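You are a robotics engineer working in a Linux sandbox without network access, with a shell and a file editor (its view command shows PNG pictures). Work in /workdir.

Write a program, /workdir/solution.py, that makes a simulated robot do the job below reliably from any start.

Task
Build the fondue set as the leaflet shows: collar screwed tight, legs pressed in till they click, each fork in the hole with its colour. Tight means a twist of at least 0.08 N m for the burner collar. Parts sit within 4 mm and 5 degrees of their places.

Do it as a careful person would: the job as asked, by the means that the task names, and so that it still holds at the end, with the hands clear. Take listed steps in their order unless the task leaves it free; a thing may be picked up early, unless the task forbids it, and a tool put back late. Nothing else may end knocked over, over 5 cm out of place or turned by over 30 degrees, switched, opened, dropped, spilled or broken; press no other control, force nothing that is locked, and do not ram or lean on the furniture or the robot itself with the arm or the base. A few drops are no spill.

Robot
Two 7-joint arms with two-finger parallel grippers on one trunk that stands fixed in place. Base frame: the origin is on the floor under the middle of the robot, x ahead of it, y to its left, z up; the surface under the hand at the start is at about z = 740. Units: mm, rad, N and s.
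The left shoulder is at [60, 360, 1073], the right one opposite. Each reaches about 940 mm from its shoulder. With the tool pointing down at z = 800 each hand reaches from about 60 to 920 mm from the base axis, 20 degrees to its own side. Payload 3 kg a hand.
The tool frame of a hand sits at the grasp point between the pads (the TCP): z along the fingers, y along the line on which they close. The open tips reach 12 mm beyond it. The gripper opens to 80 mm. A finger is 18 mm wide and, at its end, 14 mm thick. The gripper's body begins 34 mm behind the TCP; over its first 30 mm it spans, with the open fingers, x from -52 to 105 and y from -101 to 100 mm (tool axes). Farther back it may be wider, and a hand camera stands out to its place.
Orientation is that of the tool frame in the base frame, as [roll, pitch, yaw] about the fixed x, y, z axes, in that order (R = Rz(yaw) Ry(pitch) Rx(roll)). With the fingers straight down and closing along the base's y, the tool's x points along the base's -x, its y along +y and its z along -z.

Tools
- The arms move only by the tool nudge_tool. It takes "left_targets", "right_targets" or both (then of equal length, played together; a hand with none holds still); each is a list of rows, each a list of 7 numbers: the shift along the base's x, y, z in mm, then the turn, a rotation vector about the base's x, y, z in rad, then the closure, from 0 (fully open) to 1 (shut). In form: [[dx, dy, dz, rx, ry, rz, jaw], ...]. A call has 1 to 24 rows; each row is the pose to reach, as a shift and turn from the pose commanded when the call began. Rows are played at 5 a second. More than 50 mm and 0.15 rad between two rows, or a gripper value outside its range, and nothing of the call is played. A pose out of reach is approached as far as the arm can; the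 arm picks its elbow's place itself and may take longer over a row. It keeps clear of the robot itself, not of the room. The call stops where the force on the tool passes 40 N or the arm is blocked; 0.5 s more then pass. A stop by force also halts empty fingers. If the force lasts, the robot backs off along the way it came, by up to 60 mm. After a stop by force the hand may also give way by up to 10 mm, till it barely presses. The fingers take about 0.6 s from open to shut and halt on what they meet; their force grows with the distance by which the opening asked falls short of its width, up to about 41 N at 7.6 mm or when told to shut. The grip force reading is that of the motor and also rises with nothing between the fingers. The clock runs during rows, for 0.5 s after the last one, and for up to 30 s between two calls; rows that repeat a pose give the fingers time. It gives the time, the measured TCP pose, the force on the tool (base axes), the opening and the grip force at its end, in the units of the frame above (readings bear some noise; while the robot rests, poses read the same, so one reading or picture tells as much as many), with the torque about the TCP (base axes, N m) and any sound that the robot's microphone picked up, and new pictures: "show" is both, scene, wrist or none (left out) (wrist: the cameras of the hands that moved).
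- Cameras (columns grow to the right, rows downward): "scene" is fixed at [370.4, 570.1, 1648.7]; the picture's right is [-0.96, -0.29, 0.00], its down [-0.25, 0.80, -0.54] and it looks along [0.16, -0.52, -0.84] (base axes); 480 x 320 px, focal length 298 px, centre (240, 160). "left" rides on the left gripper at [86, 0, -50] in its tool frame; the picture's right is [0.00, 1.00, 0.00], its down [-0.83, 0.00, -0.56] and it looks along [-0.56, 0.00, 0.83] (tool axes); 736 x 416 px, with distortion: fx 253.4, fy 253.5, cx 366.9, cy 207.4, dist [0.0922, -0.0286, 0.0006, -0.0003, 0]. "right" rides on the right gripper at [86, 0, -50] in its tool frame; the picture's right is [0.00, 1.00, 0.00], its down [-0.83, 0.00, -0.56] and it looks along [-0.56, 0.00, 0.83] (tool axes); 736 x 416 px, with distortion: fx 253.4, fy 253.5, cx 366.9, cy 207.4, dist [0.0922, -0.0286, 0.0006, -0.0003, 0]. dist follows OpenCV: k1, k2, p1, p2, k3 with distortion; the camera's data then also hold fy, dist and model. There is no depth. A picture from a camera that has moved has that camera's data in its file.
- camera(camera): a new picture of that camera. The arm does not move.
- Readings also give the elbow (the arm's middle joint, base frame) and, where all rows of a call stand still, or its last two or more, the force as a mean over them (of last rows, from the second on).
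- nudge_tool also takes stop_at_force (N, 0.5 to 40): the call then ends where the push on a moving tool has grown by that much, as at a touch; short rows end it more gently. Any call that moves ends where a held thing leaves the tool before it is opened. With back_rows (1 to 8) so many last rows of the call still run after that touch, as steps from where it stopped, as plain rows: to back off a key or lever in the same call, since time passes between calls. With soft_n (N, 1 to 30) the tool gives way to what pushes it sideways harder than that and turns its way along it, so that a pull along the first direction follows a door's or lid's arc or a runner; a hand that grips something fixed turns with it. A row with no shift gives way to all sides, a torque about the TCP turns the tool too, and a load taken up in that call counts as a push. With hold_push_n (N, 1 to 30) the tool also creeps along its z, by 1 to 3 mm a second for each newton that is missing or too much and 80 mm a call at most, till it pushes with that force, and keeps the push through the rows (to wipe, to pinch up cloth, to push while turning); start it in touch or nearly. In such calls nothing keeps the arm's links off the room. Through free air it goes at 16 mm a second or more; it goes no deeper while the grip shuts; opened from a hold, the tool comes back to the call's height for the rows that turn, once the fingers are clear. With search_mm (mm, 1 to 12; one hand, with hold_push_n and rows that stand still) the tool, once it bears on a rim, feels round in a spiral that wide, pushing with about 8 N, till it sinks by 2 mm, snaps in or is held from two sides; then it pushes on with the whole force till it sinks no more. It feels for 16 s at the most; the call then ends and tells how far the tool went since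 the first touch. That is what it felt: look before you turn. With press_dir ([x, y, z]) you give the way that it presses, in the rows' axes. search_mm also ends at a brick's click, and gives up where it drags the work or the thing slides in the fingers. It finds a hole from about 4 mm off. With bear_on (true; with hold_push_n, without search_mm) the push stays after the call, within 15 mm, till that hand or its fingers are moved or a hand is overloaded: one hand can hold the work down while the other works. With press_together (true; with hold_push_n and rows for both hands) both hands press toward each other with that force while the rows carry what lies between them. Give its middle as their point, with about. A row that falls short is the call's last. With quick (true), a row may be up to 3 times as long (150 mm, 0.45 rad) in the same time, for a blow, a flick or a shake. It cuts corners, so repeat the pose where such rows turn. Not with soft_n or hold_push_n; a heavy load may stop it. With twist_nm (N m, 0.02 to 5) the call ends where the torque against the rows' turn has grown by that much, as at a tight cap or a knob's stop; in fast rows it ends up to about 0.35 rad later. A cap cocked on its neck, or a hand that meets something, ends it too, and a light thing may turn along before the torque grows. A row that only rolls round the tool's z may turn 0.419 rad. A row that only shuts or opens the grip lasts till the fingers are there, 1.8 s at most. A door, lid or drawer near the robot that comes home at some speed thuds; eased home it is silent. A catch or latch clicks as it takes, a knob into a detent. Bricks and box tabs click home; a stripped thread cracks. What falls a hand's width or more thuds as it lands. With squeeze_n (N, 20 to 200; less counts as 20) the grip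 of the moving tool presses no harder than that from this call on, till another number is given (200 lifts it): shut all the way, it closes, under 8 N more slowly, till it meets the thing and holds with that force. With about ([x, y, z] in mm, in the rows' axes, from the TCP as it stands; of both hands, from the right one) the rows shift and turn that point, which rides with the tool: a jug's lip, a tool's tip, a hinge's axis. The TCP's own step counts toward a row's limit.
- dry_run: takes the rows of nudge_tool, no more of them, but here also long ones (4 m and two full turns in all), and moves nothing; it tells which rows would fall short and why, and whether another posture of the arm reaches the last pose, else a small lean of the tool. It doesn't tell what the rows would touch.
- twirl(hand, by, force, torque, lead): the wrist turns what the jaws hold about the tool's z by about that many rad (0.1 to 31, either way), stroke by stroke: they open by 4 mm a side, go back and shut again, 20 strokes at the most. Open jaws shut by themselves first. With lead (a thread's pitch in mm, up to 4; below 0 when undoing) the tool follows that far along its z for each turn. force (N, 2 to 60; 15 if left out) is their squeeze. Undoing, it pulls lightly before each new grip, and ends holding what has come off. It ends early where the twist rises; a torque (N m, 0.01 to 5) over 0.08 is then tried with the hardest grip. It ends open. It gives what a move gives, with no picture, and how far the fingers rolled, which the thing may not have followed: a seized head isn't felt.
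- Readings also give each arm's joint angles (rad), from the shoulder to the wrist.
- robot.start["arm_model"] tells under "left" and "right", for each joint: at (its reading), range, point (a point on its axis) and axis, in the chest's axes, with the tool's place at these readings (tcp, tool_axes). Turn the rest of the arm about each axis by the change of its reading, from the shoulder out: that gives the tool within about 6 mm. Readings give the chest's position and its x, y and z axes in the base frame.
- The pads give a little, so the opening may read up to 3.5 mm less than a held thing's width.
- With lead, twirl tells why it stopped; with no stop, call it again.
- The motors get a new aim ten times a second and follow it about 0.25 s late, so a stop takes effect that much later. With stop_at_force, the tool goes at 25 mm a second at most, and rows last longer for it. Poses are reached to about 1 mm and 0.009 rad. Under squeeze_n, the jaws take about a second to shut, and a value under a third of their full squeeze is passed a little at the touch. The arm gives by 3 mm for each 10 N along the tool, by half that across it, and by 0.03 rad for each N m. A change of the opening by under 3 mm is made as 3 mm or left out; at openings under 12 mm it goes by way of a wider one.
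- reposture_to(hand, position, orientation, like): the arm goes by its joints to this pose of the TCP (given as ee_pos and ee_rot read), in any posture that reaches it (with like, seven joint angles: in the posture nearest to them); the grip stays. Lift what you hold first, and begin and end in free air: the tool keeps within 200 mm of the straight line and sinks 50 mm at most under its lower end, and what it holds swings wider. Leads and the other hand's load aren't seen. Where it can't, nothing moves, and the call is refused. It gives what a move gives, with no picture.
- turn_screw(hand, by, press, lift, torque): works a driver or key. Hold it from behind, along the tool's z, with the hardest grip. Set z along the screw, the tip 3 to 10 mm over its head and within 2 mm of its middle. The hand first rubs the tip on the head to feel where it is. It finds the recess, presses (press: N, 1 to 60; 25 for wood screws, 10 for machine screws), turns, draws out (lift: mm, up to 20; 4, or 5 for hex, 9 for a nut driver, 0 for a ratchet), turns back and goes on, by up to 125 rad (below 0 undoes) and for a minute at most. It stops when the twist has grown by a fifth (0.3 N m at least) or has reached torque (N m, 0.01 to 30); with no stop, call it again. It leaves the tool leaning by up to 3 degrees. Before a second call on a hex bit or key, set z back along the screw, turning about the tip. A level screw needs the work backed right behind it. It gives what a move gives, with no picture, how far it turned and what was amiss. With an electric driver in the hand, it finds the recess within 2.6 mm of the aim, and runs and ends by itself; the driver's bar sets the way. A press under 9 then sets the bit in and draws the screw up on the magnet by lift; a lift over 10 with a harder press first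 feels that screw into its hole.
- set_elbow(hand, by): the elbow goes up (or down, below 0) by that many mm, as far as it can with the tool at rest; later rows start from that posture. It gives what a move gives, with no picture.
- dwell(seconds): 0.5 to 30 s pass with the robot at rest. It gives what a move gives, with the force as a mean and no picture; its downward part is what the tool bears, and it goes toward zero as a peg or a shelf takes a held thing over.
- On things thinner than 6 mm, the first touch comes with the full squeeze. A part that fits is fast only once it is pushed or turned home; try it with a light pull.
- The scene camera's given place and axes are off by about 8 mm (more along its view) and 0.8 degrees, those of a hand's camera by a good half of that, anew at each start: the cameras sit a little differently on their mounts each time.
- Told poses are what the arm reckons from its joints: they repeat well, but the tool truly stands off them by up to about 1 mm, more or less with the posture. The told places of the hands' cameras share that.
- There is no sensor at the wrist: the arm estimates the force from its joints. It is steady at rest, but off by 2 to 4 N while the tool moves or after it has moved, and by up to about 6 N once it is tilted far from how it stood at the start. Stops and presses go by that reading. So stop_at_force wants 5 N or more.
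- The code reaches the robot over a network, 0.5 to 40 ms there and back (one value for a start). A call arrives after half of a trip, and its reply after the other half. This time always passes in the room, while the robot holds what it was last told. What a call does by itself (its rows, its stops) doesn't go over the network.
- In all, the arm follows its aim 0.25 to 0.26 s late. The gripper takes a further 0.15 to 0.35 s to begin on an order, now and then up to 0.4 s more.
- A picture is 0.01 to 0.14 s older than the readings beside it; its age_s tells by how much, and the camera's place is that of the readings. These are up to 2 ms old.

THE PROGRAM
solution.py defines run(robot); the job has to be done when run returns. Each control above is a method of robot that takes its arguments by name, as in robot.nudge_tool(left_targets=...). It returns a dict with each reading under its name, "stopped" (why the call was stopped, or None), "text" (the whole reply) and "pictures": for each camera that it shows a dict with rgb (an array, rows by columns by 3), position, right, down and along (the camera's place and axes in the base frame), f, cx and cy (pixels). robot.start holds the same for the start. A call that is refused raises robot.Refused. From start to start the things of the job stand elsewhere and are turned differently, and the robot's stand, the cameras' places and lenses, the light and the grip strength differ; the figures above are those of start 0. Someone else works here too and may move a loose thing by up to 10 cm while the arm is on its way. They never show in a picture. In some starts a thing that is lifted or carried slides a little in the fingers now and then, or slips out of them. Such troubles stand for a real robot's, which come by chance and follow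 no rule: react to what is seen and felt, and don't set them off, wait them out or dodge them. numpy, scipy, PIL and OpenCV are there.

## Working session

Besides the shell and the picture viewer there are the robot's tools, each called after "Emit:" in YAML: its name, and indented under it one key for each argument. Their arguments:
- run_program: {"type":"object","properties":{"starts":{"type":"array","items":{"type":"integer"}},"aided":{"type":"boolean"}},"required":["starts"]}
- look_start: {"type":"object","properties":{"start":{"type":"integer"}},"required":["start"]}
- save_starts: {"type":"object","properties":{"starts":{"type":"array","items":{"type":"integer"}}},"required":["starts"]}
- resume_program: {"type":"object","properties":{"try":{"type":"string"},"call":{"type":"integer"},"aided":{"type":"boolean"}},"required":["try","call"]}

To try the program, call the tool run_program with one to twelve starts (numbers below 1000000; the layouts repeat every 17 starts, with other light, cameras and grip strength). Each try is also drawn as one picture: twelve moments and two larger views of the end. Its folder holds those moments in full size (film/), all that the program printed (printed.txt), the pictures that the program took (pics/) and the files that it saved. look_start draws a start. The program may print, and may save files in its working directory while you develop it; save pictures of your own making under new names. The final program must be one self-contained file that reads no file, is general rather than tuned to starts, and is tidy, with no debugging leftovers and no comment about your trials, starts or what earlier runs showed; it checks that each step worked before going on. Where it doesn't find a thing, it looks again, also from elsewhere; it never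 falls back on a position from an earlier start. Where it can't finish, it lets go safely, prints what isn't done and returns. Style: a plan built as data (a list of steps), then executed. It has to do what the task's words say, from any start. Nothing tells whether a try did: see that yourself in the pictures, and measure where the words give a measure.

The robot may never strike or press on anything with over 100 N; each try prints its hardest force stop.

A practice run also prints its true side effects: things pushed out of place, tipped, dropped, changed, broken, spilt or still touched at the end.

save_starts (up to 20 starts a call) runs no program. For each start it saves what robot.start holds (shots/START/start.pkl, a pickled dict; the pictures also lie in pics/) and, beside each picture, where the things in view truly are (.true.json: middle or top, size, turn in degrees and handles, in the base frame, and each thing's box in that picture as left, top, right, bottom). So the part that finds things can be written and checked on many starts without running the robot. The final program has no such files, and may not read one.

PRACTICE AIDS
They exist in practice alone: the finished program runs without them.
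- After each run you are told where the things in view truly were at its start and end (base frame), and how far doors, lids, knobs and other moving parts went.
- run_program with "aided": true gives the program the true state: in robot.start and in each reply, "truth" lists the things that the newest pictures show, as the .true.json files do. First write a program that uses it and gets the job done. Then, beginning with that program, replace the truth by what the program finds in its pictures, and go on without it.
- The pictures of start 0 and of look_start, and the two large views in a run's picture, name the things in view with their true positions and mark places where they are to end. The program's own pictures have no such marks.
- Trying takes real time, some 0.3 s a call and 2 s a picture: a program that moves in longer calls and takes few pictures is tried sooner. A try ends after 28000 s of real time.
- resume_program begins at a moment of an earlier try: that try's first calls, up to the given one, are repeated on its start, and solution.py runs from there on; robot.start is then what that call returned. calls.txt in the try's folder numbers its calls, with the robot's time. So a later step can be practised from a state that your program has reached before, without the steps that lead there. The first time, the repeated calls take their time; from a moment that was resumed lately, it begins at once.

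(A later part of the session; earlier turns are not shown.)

```bash
cd /workdir; cat src/70_job.py
```

```text
# ------------------------------------------------------------------------------------------ assembly

@dataclass(eq=False)
class Fitting:
    """Where a part belongs and how it gets there."""
    kind: Kind
    seat: np.ndarray                # the part's place in the board's frame
    entry: float                    # how far above that it is clear of what takes it
    base: tuple = (BOARD,)          # the parts on which it is lined up
    stops: tuple = (-4, 3)          # between which heights above its seat it comes to rest if it has gone in
    fasten: callable = None
    settle: callable = None         # the last touch before the fingers leave it
    leans: bool = False             # its hole leaves it so much play that it does not stay upright
    limits: tuple = (3, 0.06)       # how far it may be off, sideways and in angle

    def goal(self, scene):
        return scene.board.pose @ self.seat

    def occupant(self, scene):
        return next((thing for thing in scene.built(self.kind) if length(spot(thing.seat) - spot(self.seat)) < 1), None)

    def miss(self, scene, pose):
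        """How far a pose is from the seat: sideways, in height and in angle."""
        off, folds = inverse(self.goal(scene)) @ pose, self.kind.folds
        yaw = np.angle(np.exp(1j * folds * heading(off))) / folds if folds and not self.fasten else 0
        return length(spot(off)[:2]), spot(off)[2], np.hypot(lean(off), yaw)

    def accepts(self, scene, pose):
        sideways, height, angle = self.miss(scene, pose)
        return sideways < self.limits[0] and abs(height) < 3 + 2 * self.leans and angle < self.limits[1]


def gauge_base(scene, fitting, views):
    """A guess about the board's pose, as told by the parts on which the fitting builds."""
    board, parts = scene.board, scene.built(*fitting.base)
    edges = [np.c_[apply(part.seat, part.kind.edges[:, :3]), rotate(part.seat, part.kind.edges[:, 3:6]),
                   rotate(part.seat, part.kind.edges[:, 6:9]), part.kind.edges[:, 9:]] for part in parts]
    base = Kind("base", np.concatenate([apply(part.seat, part.kind.skin) for part in parts]), edges,
                [(colour, apply(part.seat, points)) for part in parts for colour, points in part.kind.swatches])
    track(scene, board, views[:1], 2)
    guess = scene.fit(views, Guess(base, board.pose, (1.5, 1.5, 0.7, 0.003, 0.003, 0.01)), *parts)
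    if guess.refuted(LIKELY):
        guess.change[:] = 0
        if len(views) > 2 and track(scene, board, views, least=LIKELY).refuted(LIKELY - 0.1 * board.doubts):
            board.lost, board.doubts = True, board.doubts + 1
            raise Trouble("the board is not where it was")
    return guess


def line_up(scene, arm, fitting, seat, helpings):
    """Brings the held thing just over its seat by eye; returns the seat's pose.

    The other hand lends so many views, and more where the thing or its base is hard to make out.
    """
    thing, helper, goal, views = arm.held, scene.partner(arm), scene.board.pose @ seat, []
    for _ in range(5):
        views = [scene.look(arm)] + [scene.look(helper) for _ in views[1:2]]
        with suppress(Refusal):
            while len(views) <= helpings:
                views.append(look_at(scene, helper, spot(raised(goal, fitting.entry + 12)), views[-1:]))
        for view in views[1:]:
            view.slack = 3 * view.slack
        held, base = gauge_grip(scene, arm, views), gauge_base(scene, fitting, views)
        if held.refuted(LIKELY + 0.08 * (len(views) == 2)) or base.refuted(LIKELY):
            if helpings < 2:
                helpings += 1
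                continue
            if fitting.leans and held.refuted(LIKELY) and len(thing.fitters) < 3:
                regain(scene, keep_hold=False)
                raise Trouble("it cannot be made out in the fingers")
        elif len(views) > 1:
            adjust(views, [held, base], (1.8, 1.3, 1.0))
            arm.finds_held_at(held.best)
        goal = base.best @ seat
        off = inverse(raised(goal, fitting.entry + 7)) @ thing.pose
        if length(spot(off) * (1, 1, 0.5)) < 2.5 and lean(off) < 0.03:
            break
        if lean(off) > 0.15:
            raise Trouble("it has swung in the fingers")
        arm.move(raised(goal @ arm.grip, fitting.entry + 7), 10)
    return goal


TAPS = np.r_[[np.zeros(3)], hoop(1.0, 0, 5), hoop(1.9, 0, 8)][:, :2]       # where the way in is felt for
CORNER = np.array([-1.0, 1.0, 0.0])     # the way, in the board's frame, in which the forks are made to lean


def way_down(scene, fitting, goal):
    """The poses of a thing in short steps from over its seat to under it.

    A fork cannot stay upright in its wide, square hole. It leans the least with its foot near the corner into which
    it falls, so it is led there, and stops just short of the bottom.
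    """
    if not fitting.leans:
        return raised(goal, np.arange(fitting.entry + 1.5, -13, -2.5))
    heights, corner = np.r_[spread_over(fitting.entry + 1.5, 3, 2.5), 3], rotate(scene.board.pose, CORNER)
    shares = np.interp(heights, (8, 36), (1, 0))
    feet = spot(goal) + np.outer(heights, Z) + np.outer(shares, 2.4 * corner)
    return shift(*feet.T) @ turn(np.cross(Z, 0.013 * corner), shares) @ shift(*-spot(goal)) @ goal


def insert(scene, arm, fitting):
    """Lines the held thing up over its seat and lowers it by feel; returns the seat, turned as the thing is."""
    thing, (lowest, highest) = arm.held, fitting.stops
    thing.fitters.append(arm)
    seat = inverse(scene.board.pose) @ bring_over(scene, arm, fitting.goal(scene), fitting.entry + 45)
    for attempt in range(3):
        goal = line_up(scene, arm, fitting, seat, min(thing.kind.awkward + attempt, 2))
        for x, y in TAPS if attempt else TAPS[:6]:
            arm.move(shift(x, y, fitting.entry + 4) @ goal @ arm.grip, 5)
            arm.play(way_down(scene, fitting, shift(x, y) @ goal) @ arm.grip, stop_at_force=7)
            height = spot(thing.pose)[2] - spot(goal)[2]
            if lowest < height < highest:
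                return seat
            arm.move(raised(arm.pose, max(fitting.entry + 4 - height, 4)), 8)
            if height <= lowest:
                break
    regain(scene, keep_hold=False)
    raise Trouble("it does not go in")


def screw_tight(arm):
    """Screws the collar down till the twist stops it twice running."""
    collar, arm.held, stops = arm.held, None, 0
    try:
        for _ in range(5):
            reply = arm.call("twirl", hand=arm.name, by=22, force=20, torque=0.15, lead=3)
            stops = stops + 1 if "twist at the wrist rose" in reply["text"] else 0
            if stops == 2:
                return
        raise Trouble("it does not get tight")
    finally:
        arm.held, arm.jaw = collar, 1 - arm.opening / FULL_OPENING


def press_home(arm):
    """Presses a leg down till it clicks; without a click, a light pull tells whether it is fast."""
    def clicked():
        return "snap" in arm.sounds or "click" in arm.sounds

    arm.stay(8, hold_push_n=30, press_dir=[0, 0, -1])
    if not clicked():
        arm.feel(raised(arm.pose, -26), 38, 2)
    arm.ease_off()
    if not clicked():
        start = arm.pose
        fast = arm.feel(raised(start, 7), 6, 1)
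        arm.feel(start, 6, 2)
        if not fast:
            raise Trouble("it does not click")


def take_up_play(scene, arm):
    """Pushes the rail against its pins the way the forks will push it, so that it cannot shift under those that stand."""
    arm.play(shift(*np.outer((0.8, 1.7, 1.7, 1.7), rotate(scene.board.pose, CORNER)).T) @ arm.pose)


def stand_free(scene, arm):
    """Opens the fingers while they press a fork lightly down, so that its foot cannot kick out."""
    arm.play(raised(arm.pose, -np.array([1.5, 3, 4, 5, 5])))
    fork_, arm.held = arm.held, None
    arm.set_opening(arm.opening + 24)
    arm.held = fork_


def spun_pose(scene, thing, views):
    """The thing's pose, turned about its axis to where its handle shows."""
    poses = thing.pose @ turn(Z, np.linspace(-0.6, 0.6, 61))
    scene.expose(views, thing)
    return poses[np.argmax(likeness(views, thing.kind, poses, close=True) * fairness(views, thing, poses))]


def confirm(scene, fitting, thing, views):
    """Checks by eye that a thing sits in its place; where the views leave doubt, it adds some from other sides."""
    for extra in range(4):
        if len(views) > fitting.leans:
            track(scene, scene.board, views, 2)
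            if fitting.leans:
                guess = Guess(thing.kind, thing.pose, (1, 1, 1.5, 0.06, 0.06, 0.01), frame=raised(thing.pose, fitting.entry / 2))
            else:
                pose = spun_pose(scene, thing, views) if thing.kind is POT else thing.pose
                guess = Guess(thing.kind, pose, (2, 2, 2, 0.03, 0.03, 0.16 if fitting.fasten else 0.05))
            present = (scene.fit(views, guess, thing).merit or 0) > PRESENT - 0.03 * extra
            if present and fitting.accepts(scene, guess.best):
                return scene.set_seat(thing, thing.seat @ turn(Z, guess.change[5]))
        if extra < 3:
            views = views[-2:] + [look_at(scene, nearest_arm(scene, thing.centre), thing.centre, views[-1:] * extra, (200, 260, 330))]
    scene.set_seat(thing, None)
    thing.pose, thing.lost = guess.best, not present
    raise Trouble("it does not sit right")


def fetch(scene, thing, goal):
    """Takes a thing up with a grip that suits its goal, by way of the table if need be; returns the arm."""
    for arm in scene.arms:
        if arm.held is thing:
            return arm
    for _ in range(6):
        try:
            hold, stop = plan_carry(scene, thing, goal)
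        except Refusal:
            rescue(scene, thing)
            continue
        pick(scene, thing, hold)
        if stop is None:
            return hold.arm
        set_down(scene, hold.arm, stop)
    raise Trouble("no grip suits its place")


def grip_in_place(scene, thing):
    """Grips a thing where it stands; returns the arm."""
    hold = best_of(map(cheapest, stances(scene, thing, thing.pose)))
    if not hold:
        raise Trouble("no hand can take it")
    take_hold(scene, thing, hold)
    return hold.arm


def put_in(scene, thing, fitting):
    """Builds one thing in and checks it. What stands in its place already is at most gripped anew, to be fastened."""
    sideways, height, angle = fitting.miss(scene, thing.pose)
    if thing.seat is not None or not fitting.fasten and fitting.accepts(scene, thing.pose):
        scene.set_seat(thing, fitting.seat)
        return confirm(scene, fitting, thing, [])
    if fitting.fasten and sideways < 3 and height < fitting.stops[1] and angle < 0.08:
        arm, seat = grip_in_place(scene, thing), fitting.seat
    else:
        arm = fetch(scene, thing, fitting.goal(scene))
        seat = insert(scene, arm, fitting)
    try:
        if fitting.fasten:
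            if min(length(spot(grip.pose) - spot(arm.grip)) for grip in GRIPS[thing.kind] if not grip.cost) > 8:
                raise Trouble("it needs a better grip")
            park(scene, scene.partner(arm))
            fitting.fasten(arm)
        if fitting.settle:
            fitting.settle(scene, arm)
        scene.set_seat(thing, seat)
    finally:
        if arm.held:
            let_go(scene, arm)
    confirm(scene, fitting, thing, [scene.look(arm)])


def nearest(things, kind, goal):
    return min((thing for thing in things if thing.kind is kind and thing.seat is None), key=lambda thing: length(thing.centre - spot(goal)))


def build_in(scene, fittings):
    """Builds in the parts of one step; one that fails is tried again after the others."""
    for last_turn in (len(fittings) == 1, True):
        for fitting in fittings:
            if not fitting.occupant(scene):
                with suppress(*[Trouble] * (not last_turn)):
                    persist(scene, put_in, nearest(scene.things, fitting.kind, fitting.goal(scene)), fitting)


def move_closer(scene, thing, goal, built):
    """Moves a thing to where it can still be fetched once the built things stand."""
    hold, stop = plan_carry(scene, thing, goal, built)
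    if stop is not None:
        pick(scene, thing, hold)
        set_down(scene, hold.arm, stop)


def bring_near(scene, fittings):
    """Moves those parts of the coming steps to the front that the stand and the pot would bar the way to."""
    later = list(scene.things)
    for fitting in fittings:
        goal = fitting.goal(scene)
        thing = nearest(later, fitting.kind, goal)
        later.remove(thing)
        if fitting.kind in (BOWL, RAIL):
            with suppress(Trouble):
                persist(scene, move_closer, thing, goal, later, attempts=4)
        later.append(Thing(fitting.kind, goal, fitting.seat))


def look_over(sights, scene, fittings):
    """Checks once more, looking at some points over the board, parts that only lie in their places; puts right what has come out."""
    views = []
    for point in apply(scene.board.pose, sights):
        for _ in range(2):
            with suppress(Trouble):
                views.append(look_at(scene, nearest_arm(scene, point), point, views[-1:], (260, 330, 400)))
    for fitting in fittings:
        with suppress(Trouble):
            confirm(scene, fitting, fitting.occupant(scene), views)
    build_in(scene, fittings)


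# ---------------------------------------------------------------------------------------------- plan

@dataclass
class Step:
    title: str
    action: callable
    fittings: list = ()


LID = [Fitting(SNUFFER, shift(z=28.5), 7, (COLLAR,))]
LEGS = [Fitting(LEG, shift(x, y, -10), 10, stops=(-4, 5.5), fasten=press_home) for x, y in SOCKETS]
POT_RING = [Fitting(RING, shift(z=85), 12, (LEG,))]
CHEESE_POT = [Fitting(POT, shift(z=94.7) @ turn(Z, np.radians(-20)), 10, (RING,), (-9, 6))]
BOWLS = [Fitting(BOWL, shift(x, -135, -RECESS_DEPTH), 12) for x in (0, 66, -66)]
FORK_RAIL = [Fitting(RAIL, shift(y=145), 16, settle=take_up_play)]
FORK_SET = [Fitting(FORKS[colour], shift(x, 145, 0), 45, (RAIL,), (0, 30), settle=stand_free, leans=True, limits=(5, 0.15))
            for colour, x in reversed(RAIL_HOLES.items())]

PLAN = [
    Step("find the parts", lambda scene, _: survey(scene)),
    Step("set the burner bowl into the board", build_in, [Fitting(BURNER, shift(z=-RECESS_DEPTH), 12)]),
    Step("put the fuel cup into the burner bowl", build_in, [Fitting(CUP, shift(z=-8), 22, (BURNER,))]),
    Step("screw the collar tight", build_in, [Fitting(COLLAR, shift(z=9.5), 16, (BURNER, CUP), (3, 9), screw_tight)]),
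    Step("put the snuffer on", build_in, LID),
    Step("bring far parts within reach", bring_near, LEGS + POT_RING + CHEESE_POT + BOWLS + FORK_RAIL),
    Step("press the legs in", build_in, LEGS),
    Step("see that the snuffer still sits", partial(look_over, [(0, 0, 40)]), LID),
    Step("lay the ring on the legs", build_in, POT_RING),
    Step("set the pot on the middle of the ring", build_in, [replace(CHEESE_POT[0], limits=(2.5, 0.05))]),
    Step("set the pickle bowls into the board", build_in, BOWLS),
    Step("set the fork rail on its pins", build_in, FORK_RAIL),
    Step("stand each fork in the hole of its colour", build_in, FORK_SET),
    Step("look the set over", partial(look_over, [(0, 145, 90), (0, -100, 40)]), CHEESE_POT + BOWLS + FORK_RAIL + FORK_SET),
]


def withdraw(scene):
    """Leaves the hands empty and clear of the work."""
    for arm in scene.arms:
        with suppress(Trouble):
            if arm.held:
                put_aside(scene, arm)
            abandon(scene, arm)
            lift_clear(scene, arm)
    for arm in scene.arms * 3:
        with suppress(Trouble):
            park(scene, arm)


def run(robot):
    scene = Scene(robot)
    for index, step in enumerate(PLAN):
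        try:
            step.action(scene, step.fittings)
        except Exception as trouble:        # whatever it was, the hands still have to let go and get clear
            print(f"Stopped, because {trouble}. Not done:", "; ".join(step.title for step in PLAN[index:]))
            break
    else:
        print("The fondue set is built.")
    withdraw(scene)
```

```bash
cd /workdir; cat src/20_vision.py
```

```text
# -------------------------------------------------------------------------------------------- vision

# Each colour is a box in (brightness, redness, yellowness), all relative to the table's white.
COLOURS = {
    "black": ((0.0, -0.12, -0.15), (0.42, 0.16, 0.22)),
    "soot": ((0.0, -0.12, -0.15), (0.36, 0.07, 0.1)),
    "dim": ((0.0, -0.12, -0.15), (0.6, 0.16, 0.22)),
    "any": ((0, -1, -1), (9, 1, 1)),
    "light": ((0.4, -1, -1), (9, 1, 1)),
    "table": ((0.55, -0.04, -0.04), (9, 0.04, 0.05)),
    "white": ((0.7, -0.04, -0.04), (9, 0.05, 0.08)),
    "beige": ((0.25, -0.03, 0.025), (1.1, 0.06, 0.16)),
    "wood": ((0.35, 0.06, 0.1), (1.3, 0.2, 0.28)),
    "red": ((0.15, 0.27, 0.0), (1.2, 1, 0.36)),
    "yellow": ((0.4, -0.02, 0.22), (1.3, 0.15, 0.6)),
    "green": ((0.15, -1, 0.0), (1.2, -0.06, 0.4)),
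    "blue": ((0.15, -1, -1), (1.2, 0.0, -0.1)),
    "purple": ((0.15, 0.07, -1), (1.2, 0.3, -0.04)),
}
COLOUR_BLUR = np.array([0.12, 0.025, 0.025], np.float32)
NEAREST = 35.0      # what is closer to a camera does not show properly


def resemblance(shades, colour):
    low, high = np.array(COLOURS[colour], np.float32)
    outside = np.maximum(np.maximum(low - shades, shades - high), 0) / COLOUR_BLUR
    return np.exp(-(outside ** 2).sum(-1))


class View:
    """A picture of a hand camera, with the pose of that hand."""

    def __init__(self, picture, tool, mount, hand, robot_skin):
        self.tool, self.mount, self.hand, self.robot_skin = tool, mount, hand, robot_skin
        self.focal = np.array([picture["f"], picture.get("fy", picture["f"])], np.float32)
        self.centre = np.array([picture["cx"], picture["cy"]], np.float32)
        self.lens = [float(k) for k in picture.get("dist", np.zeros(5))]
        self.image = cv2.GaussianBlur(np.asarray(picture["rgb"], np.float32), (0, 0), 0.7)
        self.size = np.array(self.image.shape[1::-1])
        self.veil = None
        self.slack = np.array((0.4, 0.4, 0.4, 0.001, 0.001, 0.001))       # how far the camera may be off

    @property
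    def camera(self):
        return self.tool @ self.mount

    @cached_property
    def shades(self):
        bright = self.image.mean(-1)
        tint = np.ptp(self.image, axis=-1) / (bright + 1)
        pale = (bright >= np.percentile(bright, 40)) & (bright > 50)
        pale &= tint <= np.percentile(tint[pale], 25)
        red, green, blue = np.moveaxis(self.image / np.median(self.image[pale], 0), -1, 0)
        total = red + green + blue
        return np.stack([total / 3, (red - green) / (total + 0.1), ((red + green) / 2 - blue) / (total + 0.1)], -1)

    @cached_property
    def slopes(self):
        """Per pixel: the edge's direction as a doubled angle, scaled by how clear it is, and the slope of brightness."""
        dx, dy = (cv2.Sobel(self.image, cv2.CV_32F, *order) for order in ((1, 0), (0, 1)))
        xx, yy, xy = (cv2.GaussianBlur((a * b).sum(-1), (0, 0), 0.9) for a, b in ((dx, dx), (dy, dy), (dx, dy)))
        power = xx + yy + max(8 * np.median(xx + yy), 1500)
        return np.stack([(xx - yy) / power, 2 * xy / power, dx.sum(-1), dy.sum(-1)], -1)

    def project(self, points):
        """Pixels and depths of points, and which of them lie in the picture."""
        camera = self.camera.astype(points.dtype)
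        x, y, depth = np.moveaxis((points - spot(camera)) @ camera[:3, :3], -1, 0)
        x, y = np.clip(np.stack([x, y]) / np.maximum(depth, 1), -2, 2)
        k1, k2, p1, p2, k3 = self.lens
        r2 = x * x + y * y
        gain = 1 + r2 * (k1 + r2 * (k2 + r2 * k3))
        u = (x * gain + 2 * p1 * x * y + p2 * (r2 + 2 * x * x)) * self.focal[0] + self.centre[0]
        v = (y * gain + 2 * p2 * x * y + p1 * (r2 + 2 * y * y)) * self.focal[1] + self.centre[1]
        inside = (depth > 12) & (r2 < 3) & (u > 1) & (v > 1) & (u < self.size[0] - 2) & (v < self.size[1] - 2)
        return np.stack([u, v], -1), depth, inside

    def sample(self, layer, pixels):
        u, v = (np.clip(pixels[..., k] + 0.5, 0, self.size[k] - 1).astype(np.int32) for k in (0, 1))
        return layer[v, u]

    def hide_behind(self, clutter, allowance):
        """From now on, ignore what lies more than the allowance behind the robot or these surface points."""
        pixels, depth, inside = self.project(np.r_[self.robot_skin, clutter].astype(np.float32))
        self.veil = np.full(self.image.shape[:2], 1e4, np.float32)
        bands = (12, 45, 70, 110, 180, 300, 2000)
        for near, far in zip(bands, bands[1:]):
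            chosen = inside & (depth >= near) & (depth < far)
            layer = np.full_like(self.veil, 1e4)
            np.minimum.at(layer, tuple(np.rint(pixels[chosen, ::-1]).astype(int).T), depth[chosen] + allowance)
            width = int(2.5 * self.focal[0] / max(near, 30)) * 2 + 1
            self.veil = np.minimum(self.veil, cv2.erode(layer, np.ones((width, width), np.uint8)))

    def sight(self, points):
        pixels, depth, inside = self.project(points)
        return pixels, inside & (depth > NEAREST) & (depth < self.sample(self.veil, pixels))

    def trace(self, edges, poses):
        """Where edge points lie at these poses: in space, in the picture, their normals there, and if they show."""
        points, tangents = apply(poses, edges[:, :3]), rotate(poses, edges[:, 3:6])
        to_eye = spot(self.camera).astype(points.dtype) - points
        across, limb = np.cross(tangents, to_eye), edges[:, 9:10]
        ratio = np.minimum(limb / (length(across)[..., None] + 1e-3), 1)
        across = unit(across)
        points = points + limb * (across * np.sqrt(1 - ratio ** 2) + np.cross(across, tangents) * ratio)
        pixels, seen = self.sight(points)
        along = unit(self.project(points + tangents)[0] - pixels)
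        seen &= ((rotate(poses, edges[:, 6:9]) * unit(to_eye)).sum(-1) >= 0.2 * length(edges[:, 6:9])) & (ratio[..., 0] < 0.8)
        return points, pixels, np.stack([-along[..., 1], along[..., 0]], -1), seen

    def blank_out(self, edges, pose):
        """Takes the edges of a known thing out of the picture, so that nothing else is credited with them."""
        points, pixels, normals, seen = self.trace(edges, pose)
        along = normals[:, ::-1] * (4, -4) * self.focal / length(points - spot(self.camera))[:, None]
        cv2.polylines(self.slopes, np.rint(np.stack([pixels - along, pixels + along], 1)[seen]).astype(np.int32), False, 0, 3)

    def silhouette(self, colour):
        """Leaves nothing of the picture but the shapes that have this colour."""
        self.image = cv2.cvtColor(200 - 100 * resemblance(self.shades, colour), cv2.COLOR_GRAY2RGB)

    def edge_support(self, edges, poses):
        """For each pose: how clearly the picture bears the visible edges out (0 to 1), and the share that is visible."""
        if poses.ndim == 3 and len(poses) * len(edges) > 100_000:       # in halves, to spare memory
            return np.hstack([self.edge_support(edges, half) for half in np.array_split(poses, 2)])
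        _, pixels, normals, seen = self.trace(edges, poses.astype(np.float32))
        cos2, sin2, dx, dy = np.moveaxis(self.sample(self.slopes, pixels), -1, 0)
        nx, ny = np.moveaxis(normals, -1, 0)
        tones = edges[:, 10] * (edges[:, 10] != WIRE)
        support = np.maximum(cos2 * (nx * nx - ny * ny) + 2 * sin2 * nx * ny, 0) * (tones * (nx * dx + ny * dy) >= 0)
        return (support * seen).sum(-1) / (seen.sum(-1) + min(5, 0.05 * len(edges))), seen.mean(-1)

    def colour_at(self, colour, points):
        """How well the colour at points agrees (0 to 1); what cannot be seen counts as fair."""
        pixels, seen = self.sight(points)
        return np.where(seen, resemblance(self.sample(self.shades, pixels), colour), 0.6)

    def find_edges(self, pixels, normals, tones, window):
        """Offsets along the normals to the edges that are really there, and how far each can be trusted."""
        steps = np.arange(-np.ceil(window) - 3.5, np.ceil(window) + 3.6, 0.5)
        probe = pixels[:, None] + steps[:, None] * normals[:, None]
        along = normals[:, None, ::-1] * (1, -1)
        profile = sum(cv2.remap(self.image, (probe + k * along).astype(np.float32), None, cv2.INTER_CUBIC) for k in (-1, 0, 1)) / 3
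        rise, middle = profile[:, 6:-4] - profile[:, 4:-6], profile[:, 5:-5]
        ridge = np.sqrt(np.maximum(((middle - profile[:, :-10]) * (middle - profile[:, 10:])).sum(-1), 0))
        strength = np.where(tones[:, None] == WIRE, ridge, length(rise) * (tones[:, None] * rise.sum(-1) >= 0))
        before, here, after, steps = strength[:, :-2], strength[:, 1:-1], strength[:, 2:], steps[6:-6]
        peaks = np.where((here >= before) & (here > after), here, 0)
        best = np.arange(len(pixels)), np.argmax(np.sqrt(peaks) * np.exp(-0.5 * (steps / window) ** 2), 1)
        fine = 0.25 * (before - after)[best] / np.minimum((before - 2 * here + after)[best], -1e-6)
        return steps[best[1]] + np.clip(fine, -0.5, 0.5), np.clip((peaks[best] - 2) / 10, 0, 1)


def twist(amounts):
    return shift(*np.moveaxis(amounts[..., :3], -1, 0)) @ turn(amounts[..., 3:])


@dataclass
class Guess:
    """A part's supposed pose, and how far it may be off along and about the axes of a frame."""
    kind: Kind
    pose: np.ndarray
    slack: tuple
    frame: np.ndarray = None
    change: np.ndarray = field(default_factory=lambda: np.zeros(6))
    veils: dict = field(default_factory=dict)       # the views that count for it, if not all, and what hides it in each
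    merit: float = None                             # its likeness once it is fitted, unless it is out of sight

    def __post_init__(self):
        self.slack = np.array(self.slack, float)
        if self.frame is None:
            self.frame = shift(*apply(self.pose, [self.kind.middle])[0])

    def changed_by(self, change):
        return self.frame @ twist(change) @ inverse(self.frame) @ self.pose

    @property
    def best(self):
        return self.changed_by(self.change)

    def refuted(self, least):
        return self.merit is not None and self.merit < least


def resting(mm, rad):
    return mm, mm, 0.3, 0.003, 0.003, rad


def home_in(views, guess, rounds=4, count=400):
    """Tries poses all over the guess's slack, then ever closer around the best one."""
    noise = np.random.default_rng(0).standard_normal((rounds, count, 6))
    noise[:, 0] = 0
    edges = guess.kind.edges[::1 + len(guess.kind.edges) // 160]
    for k in range(rounds):
        changes = guess.change + noise[k] * guess.slack * 0.45 ** k
        poses = guess.changed_by(changes)
        supports, shares = np.stack([view.edge_support(edges, poses) for view in views], 1)
        merit = (supports * shares).sum(0) / (shares.sum(0) + 0.05) - 0.004 * ((changes / guess.slack) ** 2).sum(1)
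        guess.change = changes[np.argmax(merit)]


def adjust(views, guesses, windows=(2.5, 1.8, 1.3, 1.0), mount_slack=None):
    """Least squares on the edges, for the guesses and the cameras together.

    Each view may be a little off by itself; with mount_slack the views of a hand share one error. Returns the fitted mounts.
    """
    cameras = [view.hand if mount_slack else view for view in views]
    slots = [len(guesses) + cameras.index(camera) for camera in cameras]
    mounts = [view.mount for view in views]
    state = np.array([guess.change for guess in guesses] + [np.zeros(6)] * len(views))
    stiffness = np.concatenate([guess.slack for guess in guesses] + [mount_slack or view.slack for view in views]) ** -2.0

    def effect(slopes, points, frame_):
        return np.c_[slopes @ frame_[:3, :3], np.cross(points - spot(frame_), slopes) @ frame_[:3, :3]]

    for window in np.repeat(windows, 2):
        normal, pull = np.diag(stiffness), -stiffness * state.ravel()
        for (view, slot), (index, guess) in product(zip(views, slots), enumerate(guesses)):
            if guess.veils and view not in guess.veils:
                continue
            view.veil = guess.veils.get(view, view.veil)
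            *traced, seen = view.trace(guess.kind.edges, guess.best)
            points, pixels, normals = (column[seen] for column in traced)
            if not seen.any():
                continue
            zoom = np.clip(100 / length(points - spot(view.camera)), 1, 4)[:, None]
            offsets, trust = view.find_edges(pixels, normals * zoom, guess.kind.edges[seen, 10], window)
            weights = trust / (1 + (offsets / (0.35 * window)) ** 2)
            slopes = ((view.project(points[:, None] + 0.1 * np.eye(3))[0] - pixels[:, None]) * normals[:, None]).sum(-1) / 0.1 / zoom
            rows = np.zeros((len(points),) + state.shape)
            rows[:, index] = effect(slopes, points, guess.frame @ shift(*guess.change[:3]))
            rows[:, slot] = -effect(slopes, points, view.camera)
            rows = rows.reshape(len(points), -1)
            normal += (rows.T * weights) @ rows
            pull += rows.T @ (weights * offsets)
        state = state + np.linalg.solve(normal, pull).reshape(state.shape)
        for guess, change in zip(guesses, state):
            guess.change = change
        for view, mount, slot in zip(views, mounts, slots):
            view.mount = mount @ twist(state[slot])
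    fitted = [view.mount for view in views]
    for view, mount in zip(views, mounts):
        view.mount = mount
    return fitted


@contextmanager
def remounted(views, mounts):
    """Lets the views have other mounts for a while."""
    former = [view.mount for view in views]
    for view, mount in zip(views, mounts):
        view.mount = mount
    yield
    for view, mount in zip(views, former):
        view.mount = mount


def likeness(views, kind, poses, close=False):
    """How well the views agree with the part at each pose (0 to 1); near and full views count most.

    In close views, with the hand's shadow on it, colour counts for less and a glimpse of the part will do.
    """
    total = weight = seen = 0
    for view in views:
        support, share = view.edge_support(kind.edges, poses)
        colours = [view.colour_at(colour, apply(poses, points)).mean(-1) for colour, points in kind.swatches]
        tint = 0.7 + 0.3 * np.mean(colours, 0) if close else 0.2 + 0.4 * np.mean(colours, 0) + 0.4 * np.min(colours, 0)
        worth = (share * 300 / length(spot(view.camera) - apply(poses, [kind.middle])[..., 0, :])) ** 2
        total, weight, seen = total + worth * support * tint, weight + worth, np.maximum(seen, share)
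    return total / (weight + 1e-9) * np.minimum(1, seen / (0.05 if close else 0.55))


def best_apart(kind, poses, merits, count):
    """Indices of the best poses, leaving out those that lie where a better one does."""
    corners = apply(poses, kind.middle + np.outer((-0.5, 0.5), Z if kind.folds == 0 else X) * kind.radius * (kind.folds < 2))
    left, chosen = np.argsort(-merits), []
    while len(left) and len(chosen) < count:
        chosen.append(left[0])
        left = left[length(corners[left] - corners[left[0]]).max(-1) > 15]
    return chosen


def sweep(view, kind, rest, low, high, count):
    """The likeliest poses of a part that lies like rest within a rectangle, judged from one view."""
    marks = [(colour, point) for colour, points in kind.swatches for point in apply(rest, points)]
    anchor = spot(rest) if kind.hub else marks[0][1]
    gap = 2.5 if kind.hub else max(2.5, kind.radius / 60)
    grid = np.stack(np.meshgrid(*(np.arange(a, b, gap) for a, b in zip(low, high)), anchor[2]), -1).reshape(-1, 3)
    grid = grid[length(grid - spot(view.camera)) < 520].astype(np.float32)
    if kind.hub:
        hub, grid = np.concatenate(kind.outlines[:kind.hub], dtype=np.float32), grid[view.project(grid)[2]]
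        for samples, keep in ((10, 3000), (100, 100)):
            support, share = view.edge_support(hub[::1 + len(hub) // samples], shift(*(grid - anchor).T) @ rest)
            grid = grid[np.argsort(-support * np.minimum(share, 0.6))[:keep]]
    else:
        grid = grid[view.colour_at(marks[0][0], grid) > 0.65]
    swing = kind.swing / kind.folds if kind.folds else np.pi * (lean(rest) > 0.1)
    arm = length(apply(rest, kind.edges[:, :3])[:, :2] - anchor[:2]).max()
    turns = turn(Z, np.linspace(-swing, swing, int(swing * arm / gap) + 1, endpoint=False))
    places, yaws = np.divmod(np.arange(len(grid) * len(turns)), len(turns))
    flaws = np.zeros(len(places))
    for colour, point in marks:
        flaws += 1 - view.colour_at(colour, grid[places] + np.float32(rotate(turns, [point - anchor])[:, 0])[yaws])
        keep = flaws <= max(0.8, np.median(flaws)) if len(flaws) > 15000 else slice(None)
        places, yaws, flaws = places[keep], yaws[keep], flaws[keep]
    poses = shift(*grid[places].T) @ (turns @ shift(*-anchor) @ rest)[yaws]
    on_table = ((spot(poses)[:, :2] > low) & (spot(poses)[:, :2] < high)).all(1)
    poses, colours = poses[on_table], np.maximum(1 - 1.5 * flaws[on_table] / len(marks), 0)
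    if not len(poses):
        return []
    for samples, keep in ((20, 600), (160, 200)):
        support, share = view.edge_support(kind.edges[::1 + len(kind.edges) // samples], poses)
        merits = support * np.minimum(share / 0.4, 1) * colours
        order = np.argsort(-merits)[:keep]
        poses, colours, merits = poses[order], colours[order], merits[order]
    return [poses[k] for k in best_apart(kind, poses, merits, count)]


def search(views, kind, rest, low, high, count):
    """Up to count (likeness, pose) pairs for a part within a rectangle, the best first."""
    poses = np.array([pose for view in views for pose in sweep(view, kind, rest, low, high, count + 1)])
    found = []
    for k in best_apart(kind, poses, likeness(views, kind, poses), count + 3) if len(poses) else ():
        guess = Guess(kind, poses[k], resting(3, 3 / kind.radius))
        near = [view for view in views if view.edge_support(kind.edges, poses[k])[1] > 0.15]
        if near:
            home_in(near, guess, 2, 150)
            adjust(near, [guess], windows=(2, 1.2))
            found.append(guess.best)
    if not found:
        return []
    merits = likeness(views, kind, np.array(found))
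    return [(merits[k], found[k]) for k in best_apart(kind, np.array(found), merits, count)]


def table_outline(views, height):
    """The low and high corner of the table's top, from where its colour shows."""
    xs, ys = np.arange(100.0, 1300, 5), np.arange(-1100.0, 1100, 5)
    grid = np.stack(np.meshgrid(xs, ys, height, indexing="ij"), -1)[:, :, 0]
    votes = np.zeros(grid.shape[:2])
    for view in views:
        pixels, seen = view.sight(grid)
        pale = resemblance(view.sample(view.shades, pixels), "table")
        votes += seen * (pale - 0.4) / length(grid - spot(view.camera)) ** 3
    top = cv2.morphologyEx((votes > 0).astype(np.uint8), cv2.MORPH_OPEN, np.ones((7, 7), np.uint8))
    _, labels, stats, _ = cv2.connectedComponentsWithStats(top)
    top = labels == 1 + np.argmax(stats[1:, cv2.CC_STAT_AREA])
    columns = top[:, top.any(0)]
    front, back = np.percentile(columns.argmax(0), 25), np.percentile(len(xs) - 1 - columns[::-1].argmax(0), 40)
    return np.array([xs[int(front)], ys[top.any(0)][0]]), np.array([xs[int(back)], ys[top.any(0)][-1]])


def calibrate(close, far, board_poses):
    """Fits the board and the cameras' mounts to the close views, from each first guess, and then to the far views too.

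    Returns (likeness, board, mounts).
    """
    def fitted(views, pose, windows):
        guess = Guess(BOARD, pose, (20, 20, 10, 0.001, 0.001, 0.1))
        mounts = adjust(views, [guess], windows, (8, 8, 15, 0.02, 0.02, 0.02))
        with remounted(views, mounts):
            return likeness(views, BOARD, guess.best), guess.best, {view.hand: view.mount for view in views}

    _, pose, mounts = max((fitted(close, pose, (14, 12, 10, 8, 6, 4, 3, 2)) for pose in board_poses), key=lambda result: result[0])
    with remounted(close + far, [mounts[view.hand] for view in close + far]):
        return fitted(close + far, pose, (8, 6, 5, 4, 3, 2, 1.5, 1))
```

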